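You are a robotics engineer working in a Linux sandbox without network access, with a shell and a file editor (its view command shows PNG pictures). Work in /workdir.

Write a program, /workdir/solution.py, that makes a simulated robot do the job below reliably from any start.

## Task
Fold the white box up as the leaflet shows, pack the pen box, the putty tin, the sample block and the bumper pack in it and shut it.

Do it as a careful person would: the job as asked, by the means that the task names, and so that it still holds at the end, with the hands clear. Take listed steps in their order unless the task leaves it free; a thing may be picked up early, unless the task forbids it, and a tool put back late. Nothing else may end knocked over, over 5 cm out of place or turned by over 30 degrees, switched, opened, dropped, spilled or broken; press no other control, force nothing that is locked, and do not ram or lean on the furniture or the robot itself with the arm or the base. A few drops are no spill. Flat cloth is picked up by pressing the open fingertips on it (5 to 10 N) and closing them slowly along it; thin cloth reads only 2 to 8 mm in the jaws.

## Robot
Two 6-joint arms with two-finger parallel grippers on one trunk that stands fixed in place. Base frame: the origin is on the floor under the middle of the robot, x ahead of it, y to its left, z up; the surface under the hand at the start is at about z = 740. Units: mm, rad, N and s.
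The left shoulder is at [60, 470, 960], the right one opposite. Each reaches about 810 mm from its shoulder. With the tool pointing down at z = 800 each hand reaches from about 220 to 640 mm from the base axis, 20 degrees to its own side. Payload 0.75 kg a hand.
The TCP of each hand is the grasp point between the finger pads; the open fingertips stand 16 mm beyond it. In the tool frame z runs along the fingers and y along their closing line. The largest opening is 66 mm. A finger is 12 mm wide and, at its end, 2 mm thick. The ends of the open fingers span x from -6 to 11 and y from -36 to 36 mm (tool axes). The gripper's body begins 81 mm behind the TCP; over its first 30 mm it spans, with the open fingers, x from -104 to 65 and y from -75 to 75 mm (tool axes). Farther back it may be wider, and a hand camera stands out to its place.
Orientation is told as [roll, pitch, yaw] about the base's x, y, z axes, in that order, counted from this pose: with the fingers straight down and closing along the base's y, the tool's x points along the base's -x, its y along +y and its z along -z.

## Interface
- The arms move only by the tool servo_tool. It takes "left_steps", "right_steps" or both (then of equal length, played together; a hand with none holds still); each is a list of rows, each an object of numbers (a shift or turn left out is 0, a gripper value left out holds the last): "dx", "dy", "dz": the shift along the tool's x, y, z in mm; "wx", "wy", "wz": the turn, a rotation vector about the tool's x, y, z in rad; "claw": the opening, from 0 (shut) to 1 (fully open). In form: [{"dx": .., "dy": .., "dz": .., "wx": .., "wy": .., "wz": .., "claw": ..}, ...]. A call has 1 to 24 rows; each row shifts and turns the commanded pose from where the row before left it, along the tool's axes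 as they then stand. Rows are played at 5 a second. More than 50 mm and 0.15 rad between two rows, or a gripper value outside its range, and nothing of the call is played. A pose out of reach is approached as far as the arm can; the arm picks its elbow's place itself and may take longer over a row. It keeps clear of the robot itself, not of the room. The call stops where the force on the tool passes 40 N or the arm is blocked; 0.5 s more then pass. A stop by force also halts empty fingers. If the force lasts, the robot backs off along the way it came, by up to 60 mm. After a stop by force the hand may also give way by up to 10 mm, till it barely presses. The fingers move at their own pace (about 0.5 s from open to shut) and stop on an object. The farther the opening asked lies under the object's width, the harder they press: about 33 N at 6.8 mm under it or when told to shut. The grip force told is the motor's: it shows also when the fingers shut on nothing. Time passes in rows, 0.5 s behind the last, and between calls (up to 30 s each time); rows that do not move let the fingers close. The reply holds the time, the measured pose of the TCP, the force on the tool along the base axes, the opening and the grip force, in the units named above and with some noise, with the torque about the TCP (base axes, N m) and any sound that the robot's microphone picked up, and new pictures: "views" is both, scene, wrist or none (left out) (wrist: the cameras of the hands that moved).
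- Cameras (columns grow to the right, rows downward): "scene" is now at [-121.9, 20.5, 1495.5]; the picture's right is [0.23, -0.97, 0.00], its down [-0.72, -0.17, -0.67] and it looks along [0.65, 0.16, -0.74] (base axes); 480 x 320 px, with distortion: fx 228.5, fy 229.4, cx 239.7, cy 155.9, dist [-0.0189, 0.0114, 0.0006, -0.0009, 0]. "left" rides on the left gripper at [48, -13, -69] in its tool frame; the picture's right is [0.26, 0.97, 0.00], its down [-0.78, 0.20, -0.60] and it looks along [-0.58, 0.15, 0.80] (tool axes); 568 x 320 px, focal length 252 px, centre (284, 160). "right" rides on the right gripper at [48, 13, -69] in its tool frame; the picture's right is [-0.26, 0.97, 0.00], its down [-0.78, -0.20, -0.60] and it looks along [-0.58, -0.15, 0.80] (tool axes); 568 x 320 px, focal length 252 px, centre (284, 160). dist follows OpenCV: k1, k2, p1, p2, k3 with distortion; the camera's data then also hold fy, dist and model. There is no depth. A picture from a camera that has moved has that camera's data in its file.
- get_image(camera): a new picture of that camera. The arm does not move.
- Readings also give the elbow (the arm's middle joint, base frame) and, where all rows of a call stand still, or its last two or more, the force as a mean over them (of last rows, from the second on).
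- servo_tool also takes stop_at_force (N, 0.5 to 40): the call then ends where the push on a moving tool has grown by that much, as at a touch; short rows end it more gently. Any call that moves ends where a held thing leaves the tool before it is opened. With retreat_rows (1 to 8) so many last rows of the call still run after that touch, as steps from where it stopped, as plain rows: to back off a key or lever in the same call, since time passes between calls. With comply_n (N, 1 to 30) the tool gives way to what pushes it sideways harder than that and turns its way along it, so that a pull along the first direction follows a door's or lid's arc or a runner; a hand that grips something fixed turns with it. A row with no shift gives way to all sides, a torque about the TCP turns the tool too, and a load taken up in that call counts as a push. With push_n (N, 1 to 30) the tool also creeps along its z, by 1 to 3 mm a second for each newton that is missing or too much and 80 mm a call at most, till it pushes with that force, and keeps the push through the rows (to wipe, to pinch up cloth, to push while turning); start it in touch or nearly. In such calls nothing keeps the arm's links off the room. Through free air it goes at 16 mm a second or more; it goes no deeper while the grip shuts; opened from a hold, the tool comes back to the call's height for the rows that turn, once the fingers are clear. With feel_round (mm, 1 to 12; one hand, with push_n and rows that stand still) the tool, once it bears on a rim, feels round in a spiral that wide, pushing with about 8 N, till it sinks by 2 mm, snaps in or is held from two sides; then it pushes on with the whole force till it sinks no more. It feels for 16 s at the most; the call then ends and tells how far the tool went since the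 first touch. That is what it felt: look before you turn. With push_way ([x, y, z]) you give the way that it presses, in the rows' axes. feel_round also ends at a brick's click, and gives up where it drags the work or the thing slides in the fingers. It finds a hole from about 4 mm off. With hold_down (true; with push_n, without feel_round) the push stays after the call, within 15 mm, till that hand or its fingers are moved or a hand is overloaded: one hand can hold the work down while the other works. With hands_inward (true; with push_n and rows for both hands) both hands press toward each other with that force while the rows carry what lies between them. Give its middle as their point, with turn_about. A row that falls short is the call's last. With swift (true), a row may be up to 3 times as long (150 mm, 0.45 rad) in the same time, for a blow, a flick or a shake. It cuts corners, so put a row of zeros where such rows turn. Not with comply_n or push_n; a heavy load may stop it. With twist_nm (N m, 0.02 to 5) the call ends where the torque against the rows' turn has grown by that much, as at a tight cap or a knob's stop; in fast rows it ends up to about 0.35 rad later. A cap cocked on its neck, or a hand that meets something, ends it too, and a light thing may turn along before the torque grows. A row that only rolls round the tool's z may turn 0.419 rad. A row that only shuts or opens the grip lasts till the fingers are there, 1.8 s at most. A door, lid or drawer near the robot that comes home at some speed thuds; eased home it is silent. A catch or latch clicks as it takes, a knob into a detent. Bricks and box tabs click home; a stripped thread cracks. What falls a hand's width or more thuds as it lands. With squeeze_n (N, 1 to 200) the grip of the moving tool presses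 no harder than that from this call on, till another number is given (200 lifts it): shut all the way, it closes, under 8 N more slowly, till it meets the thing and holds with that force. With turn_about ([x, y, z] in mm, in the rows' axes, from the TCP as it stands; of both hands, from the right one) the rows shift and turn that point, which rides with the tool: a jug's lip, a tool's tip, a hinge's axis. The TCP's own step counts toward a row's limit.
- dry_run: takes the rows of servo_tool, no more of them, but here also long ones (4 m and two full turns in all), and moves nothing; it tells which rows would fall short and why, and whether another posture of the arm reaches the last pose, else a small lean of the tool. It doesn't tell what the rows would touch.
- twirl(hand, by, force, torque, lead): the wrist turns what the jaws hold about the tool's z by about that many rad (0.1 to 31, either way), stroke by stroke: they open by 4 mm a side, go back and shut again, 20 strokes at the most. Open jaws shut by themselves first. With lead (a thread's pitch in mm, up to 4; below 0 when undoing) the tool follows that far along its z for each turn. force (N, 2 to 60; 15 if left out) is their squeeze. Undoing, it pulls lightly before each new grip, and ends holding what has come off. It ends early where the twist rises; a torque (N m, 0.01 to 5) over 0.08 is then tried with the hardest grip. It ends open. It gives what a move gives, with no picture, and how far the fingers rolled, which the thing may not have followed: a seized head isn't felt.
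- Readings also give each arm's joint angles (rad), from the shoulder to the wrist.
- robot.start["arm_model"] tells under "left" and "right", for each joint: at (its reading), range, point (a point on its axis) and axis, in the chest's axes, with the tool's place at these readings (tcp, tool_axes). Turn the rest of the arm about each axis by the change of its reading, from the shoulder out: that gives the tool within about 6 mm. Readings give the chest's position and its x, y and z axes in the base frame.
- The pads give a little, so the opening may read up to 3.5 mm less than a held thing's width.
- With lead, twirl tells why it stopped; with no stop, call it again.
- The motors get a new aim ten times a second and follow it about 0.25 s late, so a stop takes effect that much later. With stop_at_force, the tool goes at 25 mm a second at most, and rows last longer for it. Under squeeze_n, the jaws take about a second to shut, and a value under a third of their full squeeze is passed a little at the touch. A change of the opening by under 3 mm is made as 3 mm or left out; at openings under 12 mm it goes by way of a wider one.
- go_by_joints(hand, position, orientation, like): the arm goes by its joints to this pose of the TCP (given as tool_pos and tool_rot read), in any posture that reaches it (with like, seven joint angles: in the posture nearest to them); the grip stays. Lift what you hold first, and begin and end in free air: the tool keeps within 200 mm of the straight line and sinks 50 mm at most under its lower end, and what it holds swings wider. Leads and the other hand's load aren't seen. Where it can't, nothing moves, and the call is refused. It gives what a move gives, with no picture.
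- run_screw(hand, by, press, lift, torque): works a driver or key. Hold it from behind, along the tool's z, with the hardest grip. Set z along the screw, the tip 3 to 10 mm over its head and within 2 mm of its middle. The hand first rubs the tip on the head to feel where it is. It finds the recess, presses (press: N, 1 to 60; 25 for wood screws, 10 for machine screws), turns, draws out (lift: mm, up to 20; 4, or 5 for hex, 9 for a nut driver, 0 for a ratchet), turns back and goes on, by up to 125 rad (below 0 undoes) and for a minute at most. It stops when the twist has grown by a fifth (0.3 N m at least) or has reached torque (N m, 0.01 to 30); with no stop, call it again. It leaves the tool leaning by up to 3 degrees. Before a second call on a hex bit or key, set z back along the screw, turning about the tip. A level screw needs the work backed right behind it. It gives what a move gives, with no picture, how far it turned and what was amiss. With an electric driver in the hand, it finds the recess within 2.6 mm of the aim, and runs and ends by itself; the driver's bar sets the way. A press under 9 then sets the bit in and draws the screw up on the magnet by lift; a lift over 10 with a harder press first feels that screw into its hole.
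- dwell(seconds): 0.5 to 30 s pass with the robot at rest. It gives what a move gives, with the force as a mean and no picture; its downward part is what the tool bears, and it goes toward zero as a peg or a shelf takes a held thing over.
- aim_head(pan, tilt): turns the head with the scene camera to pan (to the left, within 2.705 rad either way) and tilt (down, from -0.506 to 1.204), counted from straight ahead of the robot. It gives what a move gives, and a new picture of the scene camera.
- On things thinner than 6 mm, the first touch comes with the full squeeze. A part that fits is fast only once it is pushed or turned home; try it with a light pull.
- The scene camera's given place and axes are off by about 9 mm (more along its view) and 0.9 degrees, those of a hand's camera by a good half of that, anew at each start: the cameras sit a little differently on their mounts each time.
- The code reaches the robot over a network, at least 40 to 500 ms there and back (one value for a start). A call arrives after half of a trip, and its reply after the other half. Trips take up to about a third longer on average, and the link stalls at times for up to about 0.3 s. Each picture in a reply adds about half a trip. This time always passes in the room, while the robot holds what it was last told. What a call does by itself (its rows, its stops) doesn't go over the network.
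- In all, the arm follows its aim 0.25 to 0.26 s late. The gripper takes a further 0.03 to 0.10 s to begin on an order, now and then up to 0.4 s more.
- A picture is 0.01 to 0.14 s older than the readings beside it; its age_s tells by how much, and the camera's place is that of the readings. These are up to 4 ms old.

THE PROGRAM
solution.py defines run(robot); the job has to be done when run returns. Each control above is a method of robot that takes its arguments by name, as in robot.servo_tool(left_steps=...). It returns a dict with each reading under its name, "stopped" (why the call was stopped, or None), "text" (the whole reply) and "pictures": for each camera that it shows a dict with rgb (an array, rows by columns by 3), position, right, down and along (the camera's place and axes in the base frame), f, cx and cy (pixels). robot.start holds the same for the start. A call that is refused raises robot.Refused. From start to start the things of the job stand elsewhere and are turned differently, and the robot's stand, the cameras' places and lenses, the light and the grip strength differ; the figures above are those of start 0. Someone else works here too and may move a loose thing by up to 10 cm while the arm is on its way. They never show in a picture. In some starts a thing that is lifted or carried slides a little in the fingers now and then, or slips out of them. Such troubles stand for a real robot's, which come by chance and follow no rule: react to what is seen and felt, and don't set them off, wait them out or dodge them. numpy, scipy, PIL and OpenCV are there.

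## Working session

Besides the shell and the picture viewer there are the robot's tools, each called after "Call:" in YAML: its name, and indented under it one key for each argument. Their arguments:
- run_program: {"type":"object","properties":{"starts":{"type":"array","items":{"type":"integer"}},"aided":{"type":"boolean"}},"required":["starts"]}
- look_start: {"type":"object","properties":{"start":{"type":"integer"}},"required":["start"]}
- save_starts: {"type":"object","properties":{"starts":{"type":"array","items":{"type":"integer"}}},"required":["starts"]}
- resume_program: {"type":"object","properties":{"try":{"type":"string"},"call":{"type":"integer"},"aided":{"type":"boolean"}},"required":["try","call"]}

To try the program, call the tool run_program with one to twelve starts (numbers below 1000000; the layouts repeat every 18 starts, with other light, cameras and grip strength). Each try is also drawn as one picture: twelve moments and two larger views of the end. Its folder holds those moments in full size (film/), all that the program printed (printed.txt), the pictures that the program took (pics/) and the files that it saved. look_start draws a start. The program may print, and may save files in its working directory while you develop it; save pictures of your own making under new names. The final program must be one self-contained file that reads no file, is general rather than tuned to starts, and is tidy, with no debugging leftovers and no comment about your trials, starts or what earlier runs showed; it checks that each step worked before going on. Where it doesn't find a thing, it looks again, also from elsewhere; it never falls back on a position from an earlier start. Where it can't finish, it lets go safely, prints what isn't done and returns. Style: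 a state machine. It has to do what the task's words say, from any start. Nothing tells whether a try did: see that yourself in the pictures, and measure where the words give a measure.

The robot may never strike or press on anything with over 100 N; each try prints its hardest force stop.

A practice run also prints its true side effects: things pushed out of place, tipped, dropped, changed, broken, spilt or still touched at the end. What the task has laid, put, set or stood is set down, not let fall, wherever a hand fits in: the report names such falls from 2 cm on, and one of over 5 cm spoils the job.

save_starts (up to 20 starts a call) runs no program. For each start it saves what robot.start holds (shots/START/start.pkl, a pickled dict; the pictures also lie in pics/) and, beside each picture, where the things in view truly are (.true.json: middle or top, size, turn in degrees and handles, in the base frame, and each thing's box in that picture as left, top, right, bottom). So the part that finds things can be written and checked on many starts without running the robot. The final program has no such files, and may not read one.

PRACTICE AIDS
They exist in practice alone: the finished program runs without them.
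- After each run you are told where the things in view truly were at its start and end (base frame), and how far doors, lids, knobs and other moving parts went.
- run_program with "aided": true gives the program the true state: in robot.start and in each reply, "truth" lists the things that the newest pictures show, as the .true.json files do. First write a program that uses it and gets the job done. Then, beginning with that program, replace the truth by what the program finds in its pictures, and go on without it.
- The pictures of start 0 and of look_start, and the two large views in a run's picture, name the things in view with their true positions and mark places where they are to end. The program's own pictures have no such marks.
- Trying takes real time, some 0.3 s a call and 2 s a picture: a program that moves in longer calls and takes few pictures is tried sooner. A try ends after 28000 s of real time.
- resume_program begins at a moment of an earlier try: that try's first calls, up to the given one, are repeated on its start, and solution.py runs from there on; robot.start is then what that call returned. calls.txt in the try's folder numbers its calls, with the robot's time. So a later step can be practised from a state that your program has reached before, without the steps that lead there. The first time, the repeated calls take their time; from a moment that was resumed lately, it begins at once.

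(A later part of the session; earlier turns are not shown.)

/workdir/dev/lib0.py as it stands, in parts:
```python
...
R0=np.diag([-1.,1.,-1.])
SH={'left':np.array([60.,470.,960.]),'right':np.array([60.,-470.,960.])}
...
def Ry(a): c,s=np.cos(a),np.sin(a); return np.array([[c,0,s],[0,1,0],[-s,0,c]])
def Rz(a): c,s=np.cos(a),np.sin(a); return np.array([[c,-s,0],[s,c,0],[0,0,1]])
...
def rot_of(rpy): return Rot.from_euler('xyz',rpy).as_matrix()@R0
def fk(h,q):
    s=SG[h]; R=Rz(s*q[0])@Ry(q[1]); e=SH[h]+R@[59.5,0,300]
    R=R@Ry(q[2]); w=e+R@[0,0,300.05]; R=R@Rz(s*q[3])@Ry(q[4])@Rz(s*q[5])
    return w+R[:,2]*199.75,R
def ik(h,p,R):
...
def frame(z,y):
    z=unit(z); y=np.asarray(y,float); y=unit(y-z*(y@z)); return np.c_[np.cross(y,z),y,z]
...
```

View /workdir/pics/a.png

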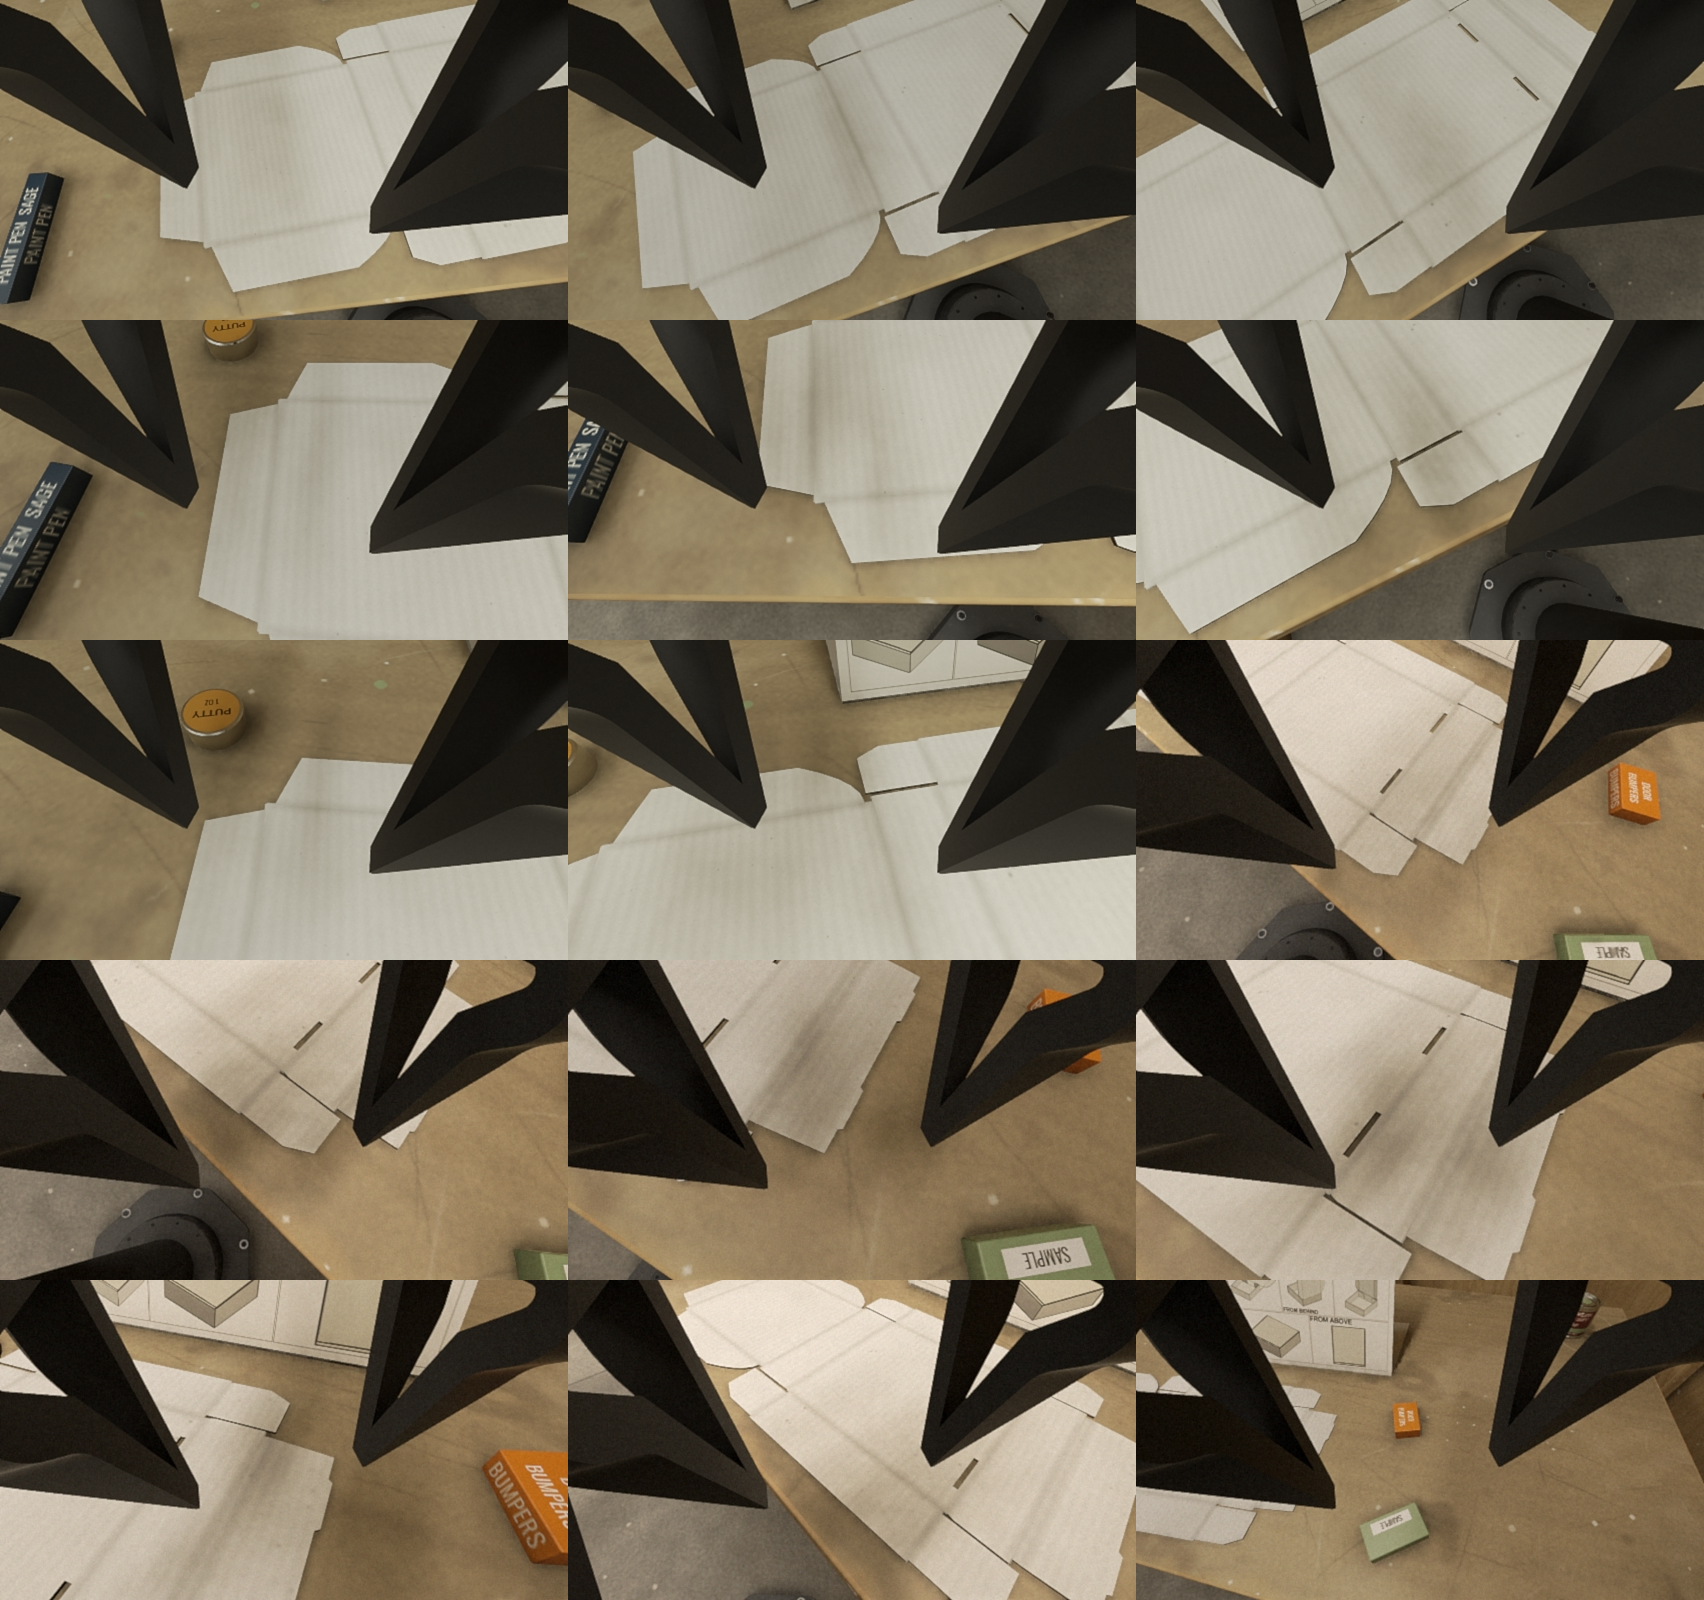

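View /workdir/pics/b.png

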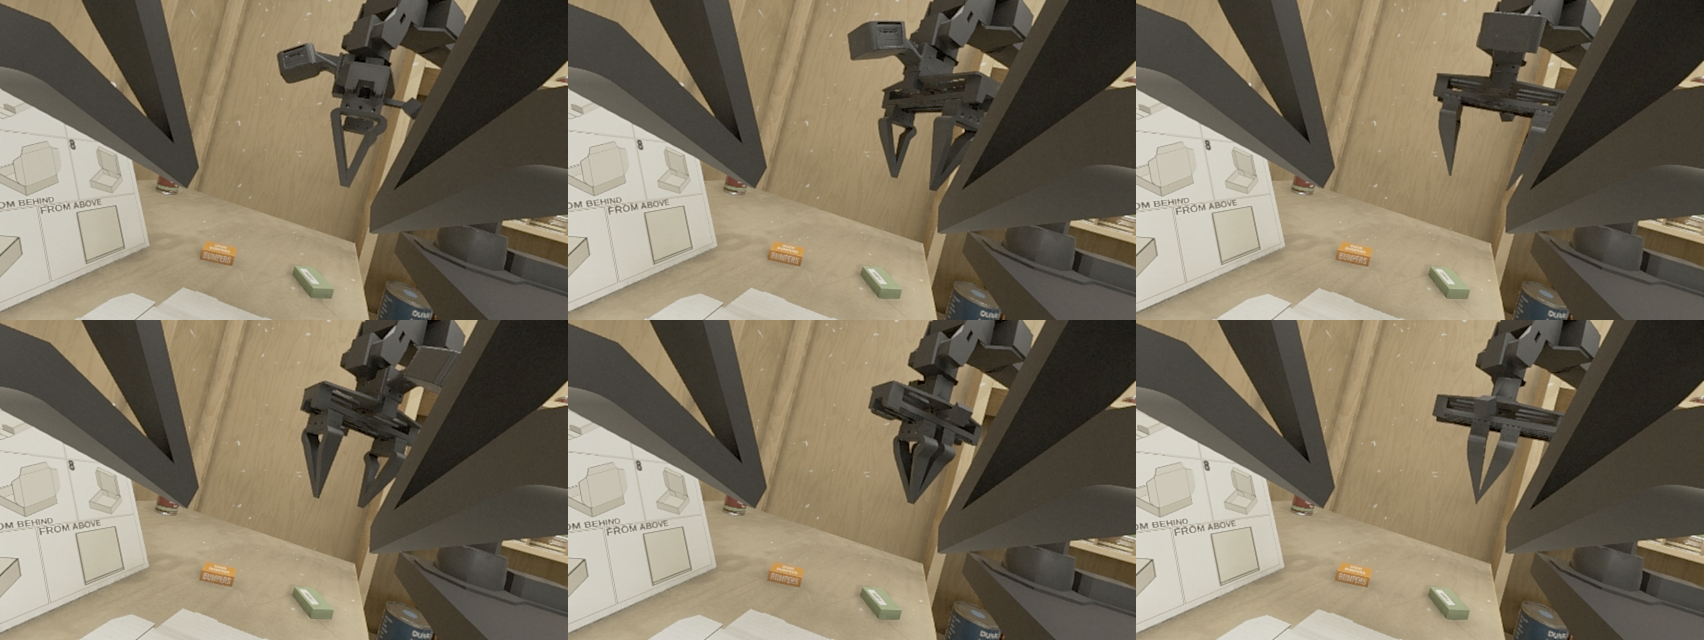

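```bash
cd /workdir; cat > dev/fit0.py <<'EOF'
import sys; sys.path.insert(0,'dev')
from lib0 import *
import cv2
from scipy.optimize import least_squares
from scipy import ndimage as ndi
o=pickle.load(open('runs/005_start7/out.pkl','rb'))
half=[(0,-197),(30,-197),(30,-201),(60,-201),(60,-197),(88,-197),(88,-152),(93,-152),(125,-152),(139,-132),(139,-93),(141,-93),(141,93),(139,93),(139,130),(125,148),(93,148),(88,150),(105,160),(118,177),(126,200),(126,305),(88,322),(88,328),(80,328),(75,369),(0,369)]
poly=np.array(half+[(-x,y) for x,y in half[::-1]][1:-1],float)
def samples(poly,step=3):
    P=[]
    for a,b in zip(poly,np.roll(poly,-1,0)):
        n=max(1,int(np.linalg.norm(b-a)/step))
        P+=[a+(b-a)*(i+.5)/n for i in range(n)]
    return np.array(P)
S=samples(poly)
yaw=np.radians(3.9)
Rb=Rz(yaw);tb=np.array([451,83,742.5])
W=np.c_[S,np.zeros(len(S))]@Rb.T+tb
res=[];rect=[]
for k,r in enumerate(o[:16]):
    h,pic=list(r['pictures'].items())[0]
    im=pic['rgb'].astype(np.float32); B=cv2.GaussianBlur(im[...,2],(0,0),0.8)
    card=(B>118)&(im[...,2]/(im[...,0]+1)>0.72); dark=cv2.dilate(cv2.morphologyEx((im.max(2)<75).astype(np.uint8),cv2.MORPH_OPEN,np.ones((7,7))),np.ones((7,7)))>0
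    sd=ndi.distance_transform_edt(~card)-ndi.distance_transform_edt(card); sd-=0.5*np.sign(sd)
    edge=(abs(sd)<1)&~dark
    D=ndi.distance_transform_edt(~edge)
    Rc=np.c_[pic['right'],pic['down'],pic['along']];pc=pic['position']
    def cam(x): return pc+x[:3],Rot.from_rotvec(x[3:]/200).as_matrix()@Rc
    def proj(x,W):
        p,R=cam(x);q=(W-p)@R
        return q[:,:2]/np.maximum(q[:,2:],1)*pic['f']+[pic['cx']-.5,pic['cy']-.5]
    def vis(x):
        u=proj(x,W);ok=(u[:,0]>3)&(u[:,0]<564)&(u[:,1]>3)&(u[:,1]<316)
        ok[ok]=~dark[u[ok,1].astype(int),u[ok,0].astype(int)];return ok
    x=np.zeros(6)
    for sc,F in[(15,D),(8,D),(4,D),(2,sd),(1,sd)]:
        ok=vis(x)
        f=lambda x:np.r_[ndi.map_coordinates(F,proj(x,W[ok]).T[::-1],order=1,mode='nearest'),x*0.05*sc]
        s=least_squares(f,x,loss='cauchy',f_scale=sc,diff_step=None);x=s.x
    p,R=cam(x)
    tp=np.array(r[h+'_tool_pos']);dR=R@Rc.T
    print(k,h,ok.sum(),'dcam',x[:3],'drot',np.degrees(x[3:]/200),'in tool',np.degrees(x[3:]/200)@rot_of(r[h+'_tool_rot']),'dtcp',p+dR@(tp-pc)-tp,np.median(abs(s.fun)).round(2))
    X,Y=np.meshgrid(np.arange(-150,150,1/3),np.arange(-210,380,1/3))
    G=np.c_[X.ravel(),Y.ravel(),0*X.ravel()]@Rb.T+tb
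    u=proj(x,G).astype(np.float32)
    ux,uy=u[:,0].reshape(X.shape),u[:,1].reshape(X.shape)
    w=cv2.remap((~dark).astype(np.float32),ux,uy,cv2.INTER_LINEAR)*((G-p)@R[:,2]>10).reshape(X.shape)*(150/np.linalg.norm(G-p,axis=1).reshape(X.shape))**10
    rect.append((cv2.remap(im,ux,uy,cv2.INTER_CUBIC)*w[...,None].astype(np.float32),w.astype(np.float32)))
    res.append(x)
M=sum(r[0] for r in rect)/(sum(r[1] for r in rect)[...,None]+1e-12)
cv2.imwrite('pics/a.png',M.transpose(1,0,2)[...,::-1].clip(0,255).astype(np.uint8))
pickle.dump(res,open('dev/fit0.pkl','wb'))
EOF
python3 dev/fit0.py
```

```text
0 left 300 dcam [ 7.5  -1.6  -3.36] drot [-1.45  0.57  4.31] in tool [ 2.71 -0.12 -3.69] dtcp [ 6.65 -1.46 -3.66] 0.43
1 left 262 dcam [ 0.3  -7.04 -5.04] drot [-0.6  -0.4   4.62] in tool [ 1.59 -0.68 -4.35] dtcp [ 1.14 -5.58 -4.8 ] 0.61
2 left 159 dcam [ -9.8   -3.16 -13.55] drot [-1.25 -2.15  4.32] in tool [ 0.55 -2.34 -4.37] dtcp [ -6.14  -2.75 -12.28] 0.34
3 left 137 dcam [ 12.3  -13.49  -0.01] drot [1.5  2.05 6.19] in tool [ 0.76  2.28 -6.24] dtcp [ 8.34 -8.54 -0.69] 0.28
4 left 119 dcam [ 3.83 -6.94 -6.16] drot [-0.27 -0.72  5.48] in tool [ 1.64 -0.81 -5.22] dtcp [ 4.36 -4.61 -5.83] 0.32
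5 left 124 dcam [-0.58 -5.06 -2.68] drot [-1.14  0.02  4.19] in tool [ 2.03 -0.77 -3.76] dtcp [-0.05 -4.57 -2.54] 0.5
6 left 84 dcam [  9.96 -12.04  -6.68] drot [1.86 1.26 5.43] in tool [-0.47  1.53 -5.66] dtcp [ 7.33 -6.31 -7.11] 0.39
7 left 114 dcam [-0.15  2.03  1.75] drot [-3.07  0.92  3.7 ] in tool [ 3.54 -0.57 -3.33] dtcp [-0.9   0.71  1.45] 0.34
8 left 159 dcam [ 22.37 -15.45   9.92] drot [-0.35  2.89  5.06] in tool [ 1.03  2.7  -5.07] dtcp [ 18.58 -11.63   7.47] 0.31
9 right 138 dcam [-3.17 -1.45  2.45] drot [-1.57 -1.01 -2.83] in tool [1.13 0.67 3.12] dtcp [-1.03 -5.09  2.56] 0.27
10 right 112 dcam [-0.52 -9.27  8.99] drot [ 0.84 -0.25 -2.37] in tool [-0.87 -0.85  2.22] dtcp [ 0.45 -9.15  9.31] 0.43
11 right 88 dcam [-1.32 -1.85  9.12] drot [-1.46 -0.25 -2.43] in tool [0.38 0.88 2.68] dtcp [-0.72 -5.01  9.1 ] 0.57
12 right 124 dcam [-2.28 -1.2   5.17] drot [-1.6  -0.38 -2.47] in tool [1.03 0.98 2.6 ] dtcp [-0.94 -4.81  4.85] 0.37
13 right 146 dcam [ 9.2  -2.87 21.12] drot [-0.75  6.16 -2.44] in tool [-3.24  5.15  2.73] dtcp [ 2.88 -5.72 15.87] 0.66
14 right 318 dcam [-0.24 -3.79  4.18] drot [-1.13 -0.01 -2.85] in tool [0.46 1.01 2.86] dtcp [ 1.45 -6.81  3.52] 0.52
15 right 194 dcam [-0.69  1.96  6.61] drot [-1.38  0.68 -2.68] in tool [0.84 1.26 2.7 ] dtcp [-1.02 -1.93  5.79] 0.31
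```

View /workdir/pics/a.png

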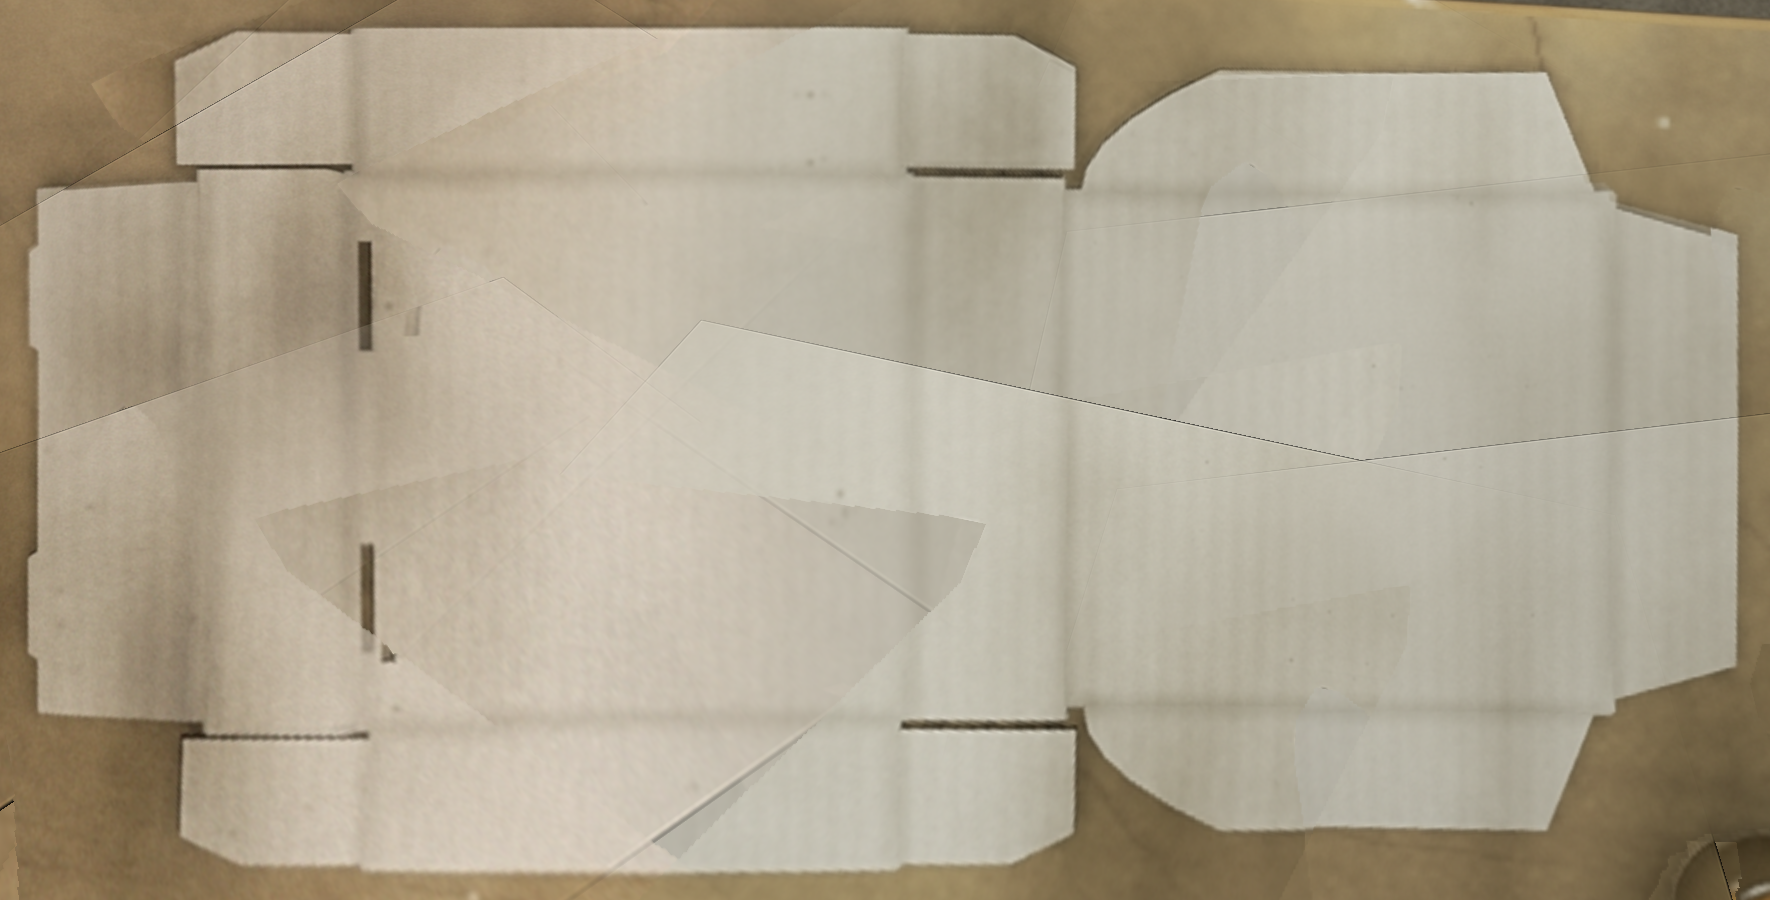

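```bash
cd /workdir; cat > dev/t1.py <<'EOF'
import sys; sys.path.insert(0,'dev')
from lib0 import *
import cv2
ims=[]
for st in range(18):
    s=pickle.load(open(f'shots/{st}/start.pkl','rb'))
    o=[]
    for h in['left','right']:
        p=s['pictures'][h];R=rot_of(s[h+'_tool_rot']);t=np.array(s[h+'_tool_pos'])
        o+=[(p['position']-t)@R,p['along']@R,p['f']]
        q=np.delete(s[h+'_joint angles'],2)
    sc=s['pictures']['scene']
    print(st,*o,sc['position'],sc['f'],sc['rgb'].shape[:2],s['left_opening'])
    ims.append(s['pictures']['left']['rgb'][...,::-1])
cv2.imwrite('pics/a.png',cv2.resize(np.vstack([np.hstack(ims[i:i+4]) for i in range(0,16,4)]),None,fx=.7,fy=.7,interpolation=cv2.INTER_AREA))
EOF
python3 dev/t1.py
```

```text
0 [ 48.39 -11.9  -69.26] [-0.58  0.15  0.8 ] 251.8 [ 46.33  12.75 -68.98] [-0.58 -0.15  0.8 ] 251.8 [-121.9   20.5 1495.5] 228.5 (320, 480) 66.0
1 [ 47.49 -12.22 -69.43] [-0.58  0.15  0.8 ] 251.8 [ 47.49  11.2  -68.85] [-0.58 -0.15  0.8 ] 251.8 [-122.    -6.4 1492.4] 237.1 (320, 480) 66.1
2 [ 48.21 -12.32 -69.45] [-0.58  0.15  0.8 ] 251.8 [ 46.79  12.81 -69.01] [-0.58 -0.15  0.8 ] 251.8 [-127.3   -3.2 1485.5] 217.9 (320, 480) 65.9
3 [ 47.62 -12.21 -69.16] [-0.57  0.15  0.8 ] 251.8 [ 46.6   12.26 -68.77] [-0.58 -0.15  0.8 ] 251.8 [-117.7    2.3 1498.5] 195.4 (320, 480) 66.0
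4 [ 49.28 -13.55 -68.44] [-0.58  0.15  0.8 ] 251.8 [ 47.5   13.27 -66.77] [-0.58 -0.15  0.8 ] 251.8 [-115.5   -1.7 1502. ] 239.3 (320, 480) 65.9
5 [ 48.91 -13.4  -68.65] [-0.58  0.15  0.8 ] 251.8 [ 48.63  14.17 -68.94] [-0.58 -0.15  0.8 ] 251.8 [-115.1    5.5 1503. ] 187.9 (320, 480) 66.0
6 [ 47.92 -13.3  -69.09] [-0.58  0.15  0.8 ] 251.8 [ 48.77  13.73 -68.83] [-0.58 -0.15  0.8 ] 251.8 [-120.7   -8.2 1494.4] 253.8 (320, 480) 66.0
7 [ 48.43 -12.99 -68.89] [-0.58  0.15  0.8 ] 251.8 [ 48.28  13.93 -68.9 ] [-0.58 -0.15  0.8 ] 251.8 [-121.1    0.3 1493.3] 205.8 (320, 480) 66.0
8 [ 48.36 -12.73 -69.18] [-0.58  0.15  0.8 ] 251.8 [ 47.46  14.45 -68.7 ] [-0.58 -0.15  0.8 ] 251.8 [-116.8  -12.9 1501.3] 214.5 (320, 480) 66.0
9 [ 47.74 -13.31 -69.26] [-0.58  0.15  0.8 ] 251.8 [ 49.19  13.47 -68.86] [-0.58 -0.16  0.8 ] 251.8 [-128.1   11.7 1485.6] 253.3 (320, 480) 66.0
10 [ 48.5  -12.37 -69.1 ] [-0.58  0.15  0.8 ] 251.8 [ 46.27  13.31 -68.17] [-0.58 -0.15  0.8 ] 251.8 [-118.3    7.6 1497.9] 253.0 (320, 480) 66.1
11 [ 47.9  -12.99 -69.38] [-0.58  0.15  0.8 ] 251.8 [ 48.24  13.07 -69.03] [-0.58 -0.15  0.8 ] 251.8 [-131.2    1.8 1481.3] 195.2 (320, 480) 66.0
12 [ 47.31 -12.71 -68.94] [-0.58  0.15  0.8 ] 251.8 [ 48.61  11.62 -69.36] [-0.58 -0.15  0.8 ] 251.8 [-138.5   10.6 1475.1] 242.0 (320, 480) 65.9
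13 [ 48.25 -12.47 -69.53] [-0.58  0.15  0.8 ] 251.8 [ 46.77  13.32 -69.07] [-0.58 -0.15  0.8 ] 251.8 [-133.3    7.2 1479.4] 195.6 (320, 480) 65.9
14 [ 47.74 -12.75 -69.28] [-0.58  0.15  0.8 ] 251.8 [ 48.7   12.31 -69.08] [-0.58 -0.15  0.8 ] 251.8 [-115.5    1.9 1501.9] 216.0 (320, 480) 65.9
15 [ 47.24 -12.86 -69.14] [-0.58  0.15  0.8 ] 251.8 [ 49.06  11.95 -68.72] [-0.58 -0.15  0.8 ] 251.8 [-133.6   -1.6 1478.9] 201.4 (320, 480) 66.0
16 [ 47.3  -12.68 -69.34] [-0.58  0.15  0.8 ] 251.8 [ 48.49  11.64 -69.12] [-0.58 -0.15  0.8 ] 251.8 [-130.9    9.5 1482.1] 244.9 (320, 480) 65.9
17 [ 48.   -12.36 -69.05] [-0.58  0.15  0.8 ] 251.8 [ 46.81  12.05 -69.27] [-0.58 -0.15  0.8 ] 251.8 [-140.5   16.1 1474.3] 244.1 (320, 480) 66.0
```

View /workdir/pics/a.png

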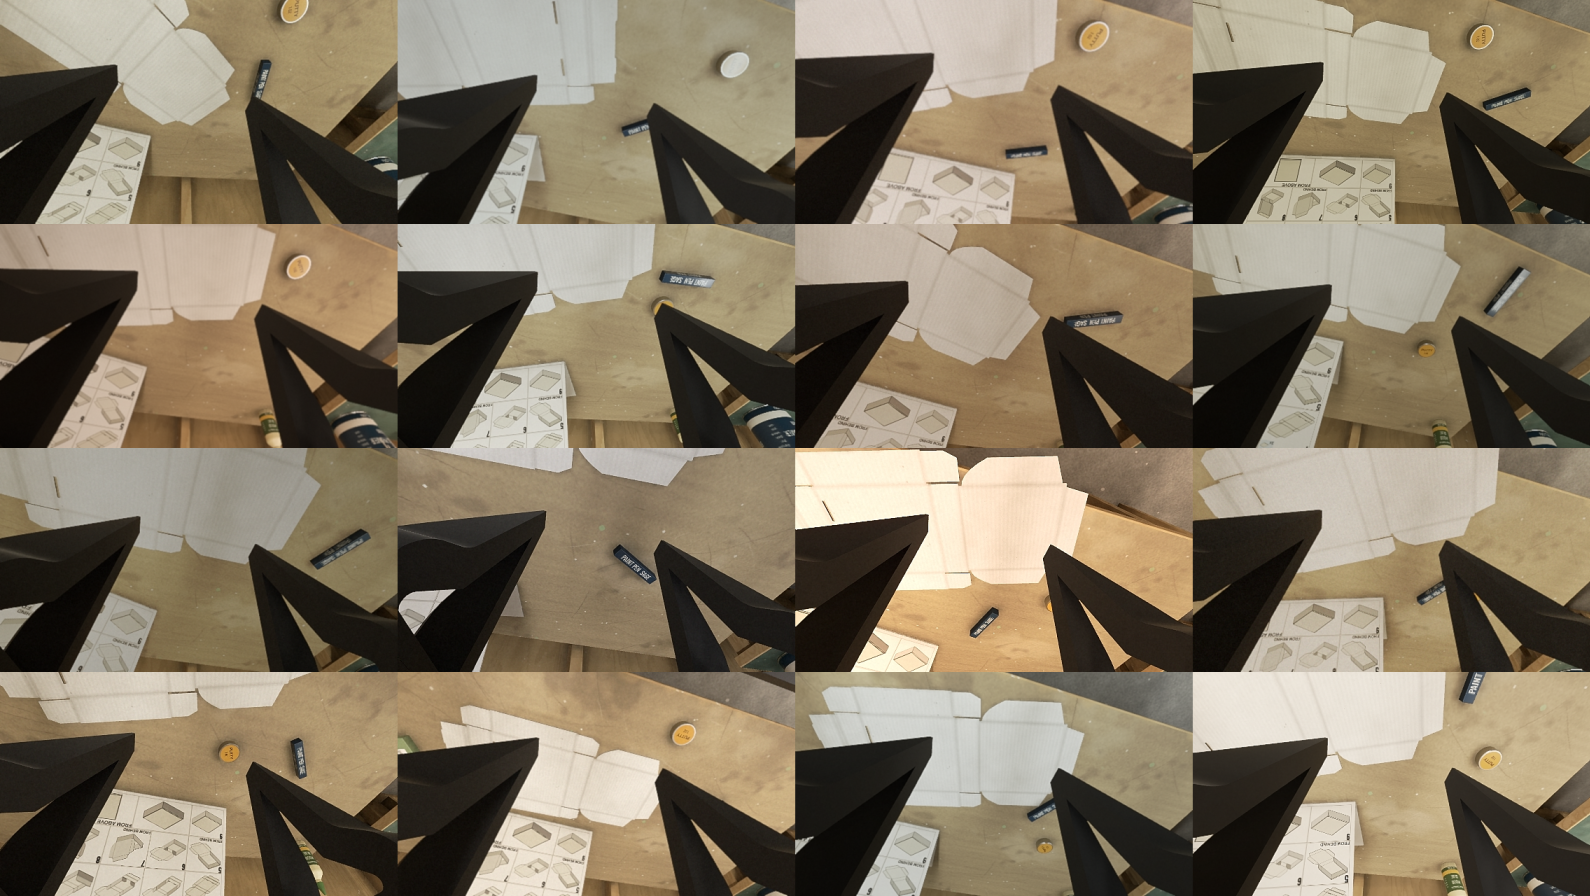

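```bash
cd /workdir; cat > dev/lib1.py <<'EOF'
LOG=open('log.txt','w')
def log(*a): print(*a,file=LOG,flush=True)
SHORT={'left side':'LS','right side':'RS','left front ear':'LF','right front ear':'RF','left back ear':'LB','right back ear':'RB','front wall':'FW','wall top':'WT','inner wall':'IW','back wall':'BW','lid':'LID','left lid wing':'LW','right lid wing':'RW','lid flap':'FL'}
def tsum(r):
    d={t['name']:t for t in r.get('truth',[])}
    s=' '.join(f"{v}={d['white box '+k]['now']:.0f}" for k,v in SHORT.items() if 'white box '+k in d and abs(d['white box '+k]['now'])>0.4)
    b=d.get('white box')
    return (f"box{b['centre']} y{b['yaw']} t{b['tilt']} " if b else '')+s
class Bot:
    def __init__(s,robot):
        s.r=robot; s.last=robot.start; s.n=0
        s.cmd={h:s.meas(h) for h in('left','right')}
    def meas(s,h): return np.array(s.last[h+'_tool_pos']),rot_of(s.last[h+'_tool_rot'])
    def rep(s,h,tag=''):
        m=s.meas(h);p,R=s.cmd[h]
        extra=[l for l in s.last['text'].split('\n') if l.split(':')[0] not in s.last or 'sound' in l]
        log(s.n,tag,h[0],'t%.1f'%s.last['time'],'at',m[0].round(1),'err',(m[0]-p).round(1),np.degrees(Rot.from_matrix(m[1]@R.T).as_rotvec()).round(1),'F',s.last[h+'_ft_force'],'op',s.last[h+'_opening'],s.last['stopped'] or '',extra or '',tsum(s.last))
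    def go(s,h,p,R=None,claw=None,step=40,hold=0,tag='',**kw):
        p=np.array(p,float)
        p0,Ra=s.cmd[h]
        if R is None: R=Ra
        w=Rot.from_matrix(Ra.T@R).as_rotvec()
        n=int(max(np.linalg.norm(p-p0)/step,np.linalg.norm(w)/0.14))+1
        rows=[];Rc=Ra
        for i in range(n):
            d=Rc.T@(p-p0)/n
            r=dict(zip(['dx','dy','dz','wx','wy','wz'],map(float,[*d,*(w/n)])))
            if claw is not None: r['claw']=claw
            rows.append(r); Rc=Rc@Rot.from_rotvec(w/n).as_matrix()
        kw[h+'_steps']=rows+[{'dx':0.}]*hold
        s.last=s.r.servo_tool(**kw); s.cmd[h]=(p,R); s.n+=1
        s.rep(h,tag)
    def rel(s,h,d,**kw): s.go(h,s.cmd[h][0]+d,**kw)
    def dwell(s,h,t): s.last=s.r.dwell(seconds=t); s.n+=1; s.rep(h,'dwell')
def tilt(h,p,t,roll=0):
    d=np.array(p[:2])-SH[h][:2]; a=np.arctan2(d[1],d[0])
    return Rz(a)@Ry(-t)@R0@Rz(roll)
EOF
cat dev/lib0.py dev/lib1.py > solution.py; cat >> solution.py <<'EOF'
def run(robot):
    b=Bot(robot)
    B=lambda x,y,z: np.array([451,83,740.])+Rz(0.068)@[x,y,z]
    p=B(20,50,80)
    b.go('left',p,tilt('left',p,0.6),claw=0)
    b.dwell('left',2); b.rel('left',[0,0,0],hold=3); b.rel('left',[0,0,0],hold=3); b.rel('left',[0,0,0.1]); b.rel('left',[0,0,0.1])
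    b.go('left',B(20,50,35),views='scene')
    for i in range(12): b.rel('left',[0,0,-3])
    b.dwell('left',3)
    b.rel('left',[0,0,0],hold=3)
    t=0.35
    R=Rz(0.068)@frame([np.sin(t),0,-np.cos(t)],[-1,0,0])
    tip=np.array([2,33,16.])
    b.go('right',B(-160,-60,60)-R@tip,R)
    b.go('right',B(-160,-60,10)-R@tip,R,views='both')
    for i in range(6): b.rel('right',[0,0,-3])
    for i in range(9): b.rel('right',[3,0,0],views='wrist' if i%4==0 else 'none')
    for i in range(8): b.rel('right',[0.5,0,3],views='both' if i%4==3 else 'none')
    b.rep('left')
EOF
```

```text
(no output)
```

Call:
run_program:
  starts: [7]
  aided: true

```text
start 7: the program ran to its end; ended at 55 s after 46 calls; force stops 0; side effects: kit box is still touched; picture: runs/006_start7/film.png
truly, at the start (base frame, mm): white box middle [451.0, 83.0, 741.0], turned 4.0 degrees; pen box middle [373.0, 570.0, 750.0], turned -3.0 degrees; white box inside top [451.0, 85.0, 743.0], turned 4.0 degrees; putty tin middle [581.0, 472.0, 750.0], turned 105.0 degrees; sample block middle [383.0, -263.0, 749.0], turned 127.0 degrees; bumper pack middle [561.0, -231.0, 750.0], turned -160.0 degrees; white box left front ear middle [344.0, -47.0, 741.0], turned to -0.0 degrees (shut 90.0, open 0.0); white box left lid wing middle [329.0, 316.0, 741.0], turned to 0.0 degrees (shut 90.0, open 0.0); white box lid middle [435.0, 320.0, 741.0], turned to 0.0 degrees (shut 90.0, open 0.0); white box left back ear middle [327.0, 195.0, 741.0], turned to 0.0 degrees (shut 90.0, open 0.0); white box left side middle [335.0, 75.0, 741.0], turned to 0.0 degrees (shut 90.0, open 0.0); white box back wall middle [443.0, 204.0, 741.0], turned to -0.0 degrees (shut 90.0, open 0.0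); white box lid flap middle [428.0, 431.0, 741.0], turned to 0.0 degrees (shut 90.0, open 0.0); white box wall top middle [461.0, -66.0, 741.0], turned to -0.0 degrees (shut 90.0, open 0.0); white box front wall middle [459.0, -38.0, 741.0], turned to -0.0 degrees (shut 90.0, open 0.0); white box inner wall middle [463.0, -93.0, 741.0], turned to 0.0 degrees (shut 90.0, open 0.0)
truly, at the end (base frame, mm): white box middle [462.0, 73.0, 741.0], turned 4.0 degrees; pen box middle [373.0, 570.0, 750.0], turned -3.0 degrees; white box inside top [462.0, 75.0, 743.0], turned 4.0 degrees; putty tin middle [581.0, 472.0, 750.0], turned 105.0 degrees; sample block middle [383.0, -263.0, 749.0], turned 127.0 degrees; bumper pack middle [561.0, -231.0, 750.0], turned -160.0 degrees; white box left side middle [346.0, 66.0, 742.0], turned to 0.0 degrees (shut 90.0, open 0.0); white box left front ear middle [354.0, -57.0, 742.0], turned to 0.0 degrees (shut 90.0, open 0.0); white box back wall middle [454.0, 194.0, 742.0], turned to 0.0 degrees (shut 90.0, open 0.0); white box right side middle [578.0, 81.0, 742.0], turned to 0.0 degrees (shut 90.0, open 0.0); white box right back ear middle [570.0, 201.0, 742.0], turned to 0.0 degrees (shut 90.0, open 0.0); white box front wall middle [470.0, -48.0, 742.0], turned to 0.0 degrees (shut 90.0, open 0.0); white box wall top middle [472.0, -76.0, 742.0], turned to -0.0 degrees (shut 90.0, open 0.0); white box left back ear middle [338.0, 186.0, 742.0], turned to 0.0 degrees (shut 90.0, open 0.0); white box inner wall middle [474.0, -103.0, 742.0], turned to -0.0 degrees (shut 90.0, open 0.0); white box lid middle [446.0, 310.0, 742.0], turned to -0.0 degrees (shut 90.0, open 0.0)
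truly, parts that move: white box left front ear turns from 90 (shut) to 0 (open) degrees: -0 at the start, -0 to -0 on the way, 0 at the end; white box left lid wing turns from 90 (shut) to 0 (open) degrees: 0 at the start, 0 to 0 on the way, 0 at the end; white box lid turns from 90 (shut) to 0 (open) degrees: 0 at the start, 0 to 0 on the way, -0 at the end; white box left back ear turns from 90 (shut) to 0 (open) degrees: 0 at the start, 0 to 0 on the way, 0 at the end; white box left side turns from 90 (shut) to 0 (open) degrees: 0 at the start, 0 to 0 on the way, 0 at the end; white box back wall turns from 90 (shut) to 0 (open) degrees: -0 at the start, -0 to -0 on the way, 0 at the end; white box lid flap turns from 90 (shut) to 0 (open) degrees: 0 at the start, 0 to 0 on the way, 0 at the end; white box wall top turns from 90 (shut) to 0 (open) degrees: -0 at the start, -0 to -0 on the way, -0 at the end
```

```bash
cd /workdir; cat $(ls -d runs/* | tail -1)/log.txt | sed 's/box\[451.0, 83.0, 741.0\] y4.0 t0//'
```

```text
1  l t2.3 at [465.3 139.7 820.2] err [-2.3  5.5  0.2] [0.6 0.6 0.5] F [-2.5, 2.1, 1.2] op 0.0    
2 dwell l t5.0 at [465.8 139.  820.5] err [-1.8  4.8  0.5] [0.6 0.5 0.4] F [-2.2, 1.9, 1.6] op 0.0    
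3  l t6.6 at [465.9 138.8 820.3] err [-1.7  4.6  0.3] [0.6 0.5 0.4] F [-3.7, 2.1, 1.6] op 0.0    
4  l t8.1 at [466.1 138.5 820.4] err [-1.5  4.3  0.4] [0.5 0.4 0.4] F [-2.5, 1.4, 0.9] op 0.0    
5  l t9.0 at [466.1 138.3 820.3] err [-1.5  4.1  0.2] [0.7 0.5 0.4] F [-1.7, 2.0, 0.9] op 0.0    
6  l t9.9 at [466.2 138.2 820.4] err [-1.4  4.   0.2] [0.5 0.4 0.4] F [-2.9, 2.3, 2.1] op 0.0    
7  l t11.1 at [466.2 137.7 776.8] err [-1.4  3.5  1.8] [0.7 0.3 0. ] F [-1.2, 1.9, 0.7] op 0.0    
8  l t12.1 at [466.8 137.3 772.9] err [-0.8  3.1  0.9] [0.7 0.3 0. ] F [-1.8, 2.9, 1.4] op 0.0    
9  l t13.0 at [467.  137.4 770.3] err [-0.6  3.2  1.3] [0.7 0.3 0.1] F [-2.7, 2.6, 1.5] op 0.0    
10  l t13.9 at [466.8 137.4 766.6] err [-0.8  3.2  0.6] [0.8 0.4 0. ] F [-1.7, 3.1, 1.4] op 0.0    
11  l t14.9 at [468.  136.5 763.9] err [0.4 2.3 0.9] [0.8 0.4 0. ] F [-2.4, 3.0, 1.9] op 0.0    
12  l t15.8 at [468.4 135.9 761.6] err [0.8 1.7 1.6] [0.5 0.3 0.2] F [-2.1, 0.5, 1.7] op 0.0    
13  l t16.9 at [469.3 134.7 759.9] err [1.7 0.5 2.9] [ 0.4  0.1 -0.1] F [-3.0, 2.6, 4.4] op 0.0   box[452.0, 82.0, 741.0] y4.0 t0 
14  l t17.9 at [470.5 133.7 759.5] err [ 2.9 -0.5  5.5] [-0.1 -0.2  0.1] F [-3.9, 4.1, 7.3] op 0.0   box[453.0, 81.0, 741.0] y4.0 t0 
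15  l t18.8 at [471.3 132.8 759.5] err [ 3.7 -1.4  8.5] [-0.1 -0.7 -0.1] F [-4.5, 4.7, 10.2] op 0.0   box[454.0, 80.0, 741.0] y4.0 t0 
16  l t19.7 at [472.3 131.8 759.6] err [ 4.7 -2.4 11.6] [-0.4 -1.  -0.2] F [-5.5, 4.9, 12.7] op 0.0   box[455.0, 79.0, 741.0] y4.0 t0 
17  l t20.6 at [474.4 129.8 759.3] err [ 6.8 -4.4 14.3] [-0.8 -1.5 -0.1] F [-7.4, 6.2, 16.6] op 0.0   box[458.0, 77.0, 741.0] y4.0 t0 
18  l t21.6 at [475.4 128.8 759.3] err [ 7.8 -5.4 17.3] [-1.  -1.6 -0.2] F [-7.4, 5.7, 18.1] op 0.0   box[459.0, 76.0, 741.0] y4.0 t0 
19  l t22.5 at [476.3 127.5 759.4] err [ 8.7 -6.7 20.4] [-1.2 -1.9 -0.2] F [-8.1, 6.8, 19.5] op 0.0   box[460.0, 75.0, 741.0] y4.0 t0 
20 dwell l t26.2 at [476.7 127.2 759.4] err [ 9.1 -7.  20.4] [-1.2 -2.  -0.2] F [-7.3, 6.5, 18.8] op 0.0   box[460.0, 75.0, 741.0] y4.0 t0 
21  l t27.7 at [477.2 127.1 759.3] err [ 9.6 -7.1 20.3] [-1.2 -2.  -0.2] F [-6.7, 5.9, 18.8] op 0.0   box[460.0, 75.0, 741.0] y4.0 t0 
22  r t30.9 at [322.6  17.  834.4] err [1.8 1.  8.1] [ 0.9 -0.2 -0.9] F [1.7, 1.2, 1.1] op 66.0   box[461.0, 74.0, 741.0] y4.0 t0 
23  r t32.0 at [323.1  18.  783.3] err [2.3 2.  7. ] [ 0.7 -0.2 -0.2] F [0.2, 0.2, 1.1] op 66.0   box[461.0, 74.0, 741.0] y4.0 t0 
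24  r t33.1 at [323.1  17.7 779.1] err [2.3 1.7 5.8] [ 0.6 -0.2 -0.2] F [0.3, -0.3, 1.1] op 66.0   box[461.0, 74.0, 741.0] y4.0 t0 
25  r t34.2 at [322.7  17.  774.9] err [1.9 1.  4.6] [ 0.3 -0.2 -0.1] F [-1.2, -2.5, 1.0] op 66.0   box[461.0, 74.0, 741.0] y4.0 t0 
26  r t35.2 at [322.3  16.6 772.1] err [1.5 0.6 4.8] [ 0.2 -0.  -0.1] F [-1.1, -2.3, 1.1] op 66.0   box[461.0, 74.0, 741.0] y4.0 t0 
27  r t36.1 at [322.5  16.3 768.5] err [1.7 0.3 4.2] [-0.   0.1 -0.1] F [-1.7, -3.5, 1.3] op 66.0   box[461.0, 74.0, 741.0] y4.0 t0 
28  r t37.0 at [322.4  16.5 767.4] err [1.6 0.5 6.1] [ 0.2 -0.  -0.1] F [-1.7, -3.7, 4.3] op 66.0   box[461.0, 74.0, 741.0] y4.0 t0 
29  r t37.9 at [322.4  16.7 767.4] err [1.6 0.7 9.1] [ 0.1 -0.2  0. ] F [-2.5, -3.8, 8.4] op 66.0   box[461.0, 74.0, 741.0] y4.0 t0 
30  r t38.9 at [322.5  16.7 767.4] err [-1.3  0.7  9.1] [ 0.1 -0.2  0. ] F [-5.9, -9.3, 10.1] op 66.0   box[461.0, 74.0, 741.0] y4.0 t0 
31  r t39.9 at [322.8  17.3 767.3] err [-4.   1.3  9. ] [ 0.  -0.2  0.3] F [-6.3, -10.6, 11.4] op 66.0   box[461.0, 74.0, 741.0] y4.0 t0 
32  r t40.8 at [323.6  18.7 767.3] err [-6.2  2.7  9. ] [-0.1 -0.1  0.5] F [-6.5, -10.6, 11.9] op 66.0   box[461.0, 74.0, 741.0] y4.0 t0 
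33  r t41.8 at [324.8  20.1 767.4] err [-8.   4.1  9.1] [ 0.  -0.1  0.7] F [-6.5, -10.3, 11.5] op 66.0   box[461.0, 74.0, 741.0] y4.0 t0 
34  r t42.7 at [325.5  21.2 767.2] err [-10.3   5.2   8.9] [ 0.1 -0.   0.8] F [-7.6, -9.5, 11.8] op 66.0   box[461.0, 74.0, 741.0] y4.0 t0 
35  r t43.7 at [327.3  22.7 767.2] err [-11.5   6.7   8.9] [0.2 0.1 1. ] F [-7.6, -9.2, 11.4] op 66.0   box[462.0, 74.0, 741.0] y4.0 t0 
36  r t44.6 at [328.2  23.3 767.2] err [-13.6   7.3   8.9] [0.3 0.1 1.1] F [-8.1, -8.3, 9.8] op 66.0   box[462.0, 74.0, 741.0] y4.0 t0 
37  r t45.6 at [329.8  24.6 767.3] err [-15.    8.6   9. ] [0.3 0.2 1.2] F [-7.4, -6.6, 9.4] op 66.0   box[462.0, 74.0, 741.0] y4.0 t0 
38  r t46.5 at [331.7  25.3 767.2] err [-16.1   9.3   8.9] [0.4 0.2 1.3] F [-8.1, -8.4, 10.3] op 66.0   box[462.0, 74.0, 741.0] y4.0 t0 
39  r t47.5 at [334.3  25.  767.5] err [-14.    9.    6.2] [0.5 0.2 1. ] F [-6.5, -4.6, 5.6] op 66.0   box[462.0, 74.0, 741.0] y4.0 t0 
40  r t48.4 at [348.   16.6 767.2] err [-0.8  0.6  2.9] [ 0.3  0.1 -0.5] F [-2.2, -4.0, 2.1] op 66.0   box[462.0, 73.0, 741.0] y4.0 t0 
41  r t49.4 at [347.9  16.1 767.2] err [-1.4  0.1 -0.1] [ 0.   0.2 -0.4] F [-1.1, -1.9, -0.3] op 66.0   box[462.0, 73.0, 741.0] y4.0 t0 
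42  r t50.4 at [347.9  15.1 767.2] err [-1.9 -0.9 -3.1] [-0.3  0.2 -0.3] F [-1.2, -1.8, -0.8] op 66.0   box[462.0, 73.0, 741.0] y4.0 t0 
43  r t51.5 at [347.5  14.  767.2] err [-2.8 -2.  -6.1] [-0.6  0.3 -0.3] F [-1.0, 0.0, -1.1] op 66.0   box[462.0, 73.0, 741.0] y4.0 t0 
44  r t52.5 at [347.2  13.6 768.1] err [-3.6 -2.4 -8.2] [-1.   0.5 -0.1] F [-0.9, -1.7, -1.1] op 66.0   box[462.0, 73.0, 741.0] y4.0 t0 
45  r t53.4 at [347.2  13.2 768.7] err [ -4.1  -2.8 -10.6] [-1.1  0.6 -0.1] F [-0.9, -0.5, -1.3] op 66.0   box[462.0, 73.0, 741.0] y4.0 t0 
46  r t54.3 at [347.8  12.1 768.9] err [ -4.   -3.9 -13.4] [-1.4  0.7 -0.1] F [-1.1, 0.2, -2.3] op 66.0   box[462.0, 73.0, 741.0] y4.0 t0 
46  l t54.3 at [478.6 125.9 759.2] err [11.  -8.3 20.2] [-1.4 -2.2 -0.2] F [-4.2, 3.1, 14.5] op 0.0   box[462.0, 73.0, 741.0] y4.0 t0 
```

```bash
cd /workdir; cat dev/lib0.py dev/lib1.py > solution.py; cat >> solution.py <<'EOF'
def run(robot):
    b=Bot(robot)
    out=[]
    P={'left':np.array([450,150,860.]),'right':np.array([350,-230,860.])}
    for h in P: b.go(h,P[h],tilt(h,P[h],0.4),claw=0)
    q0={h:ik(h,*b.cmd[h]) for h in P}
    def both(dq):
        kw={}
        for h in P:
            p,R=fk(h,q0[h]+dq);p0,Ra=b.cmd[h]
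            kw[h+'_steps']=[dict(zip(['dx','dy','dz','wx','wy','wz'],map(float,[*(Ra.T@(p-p0)),*Rot.from_matrix(Ra.T@R).as_rotvec()])))]
            b.cmd[h]=(p,R)
        r=robot.servo_tool(**kw); out.append((dq.copy(),r))
    for j in range(6):
        dq=np.zeros(6)
        for d in [0.005]*8+[-0.005]*16+[0.005]*8+[0.03,0,0,-0.03,0,0,-0.03,0,0.03,0]:
            dq[j]+=d; both(dq)
    pickle.dump((q0,out),open('out.pkl','wb'))
EOF
```

```text
(no output)
```

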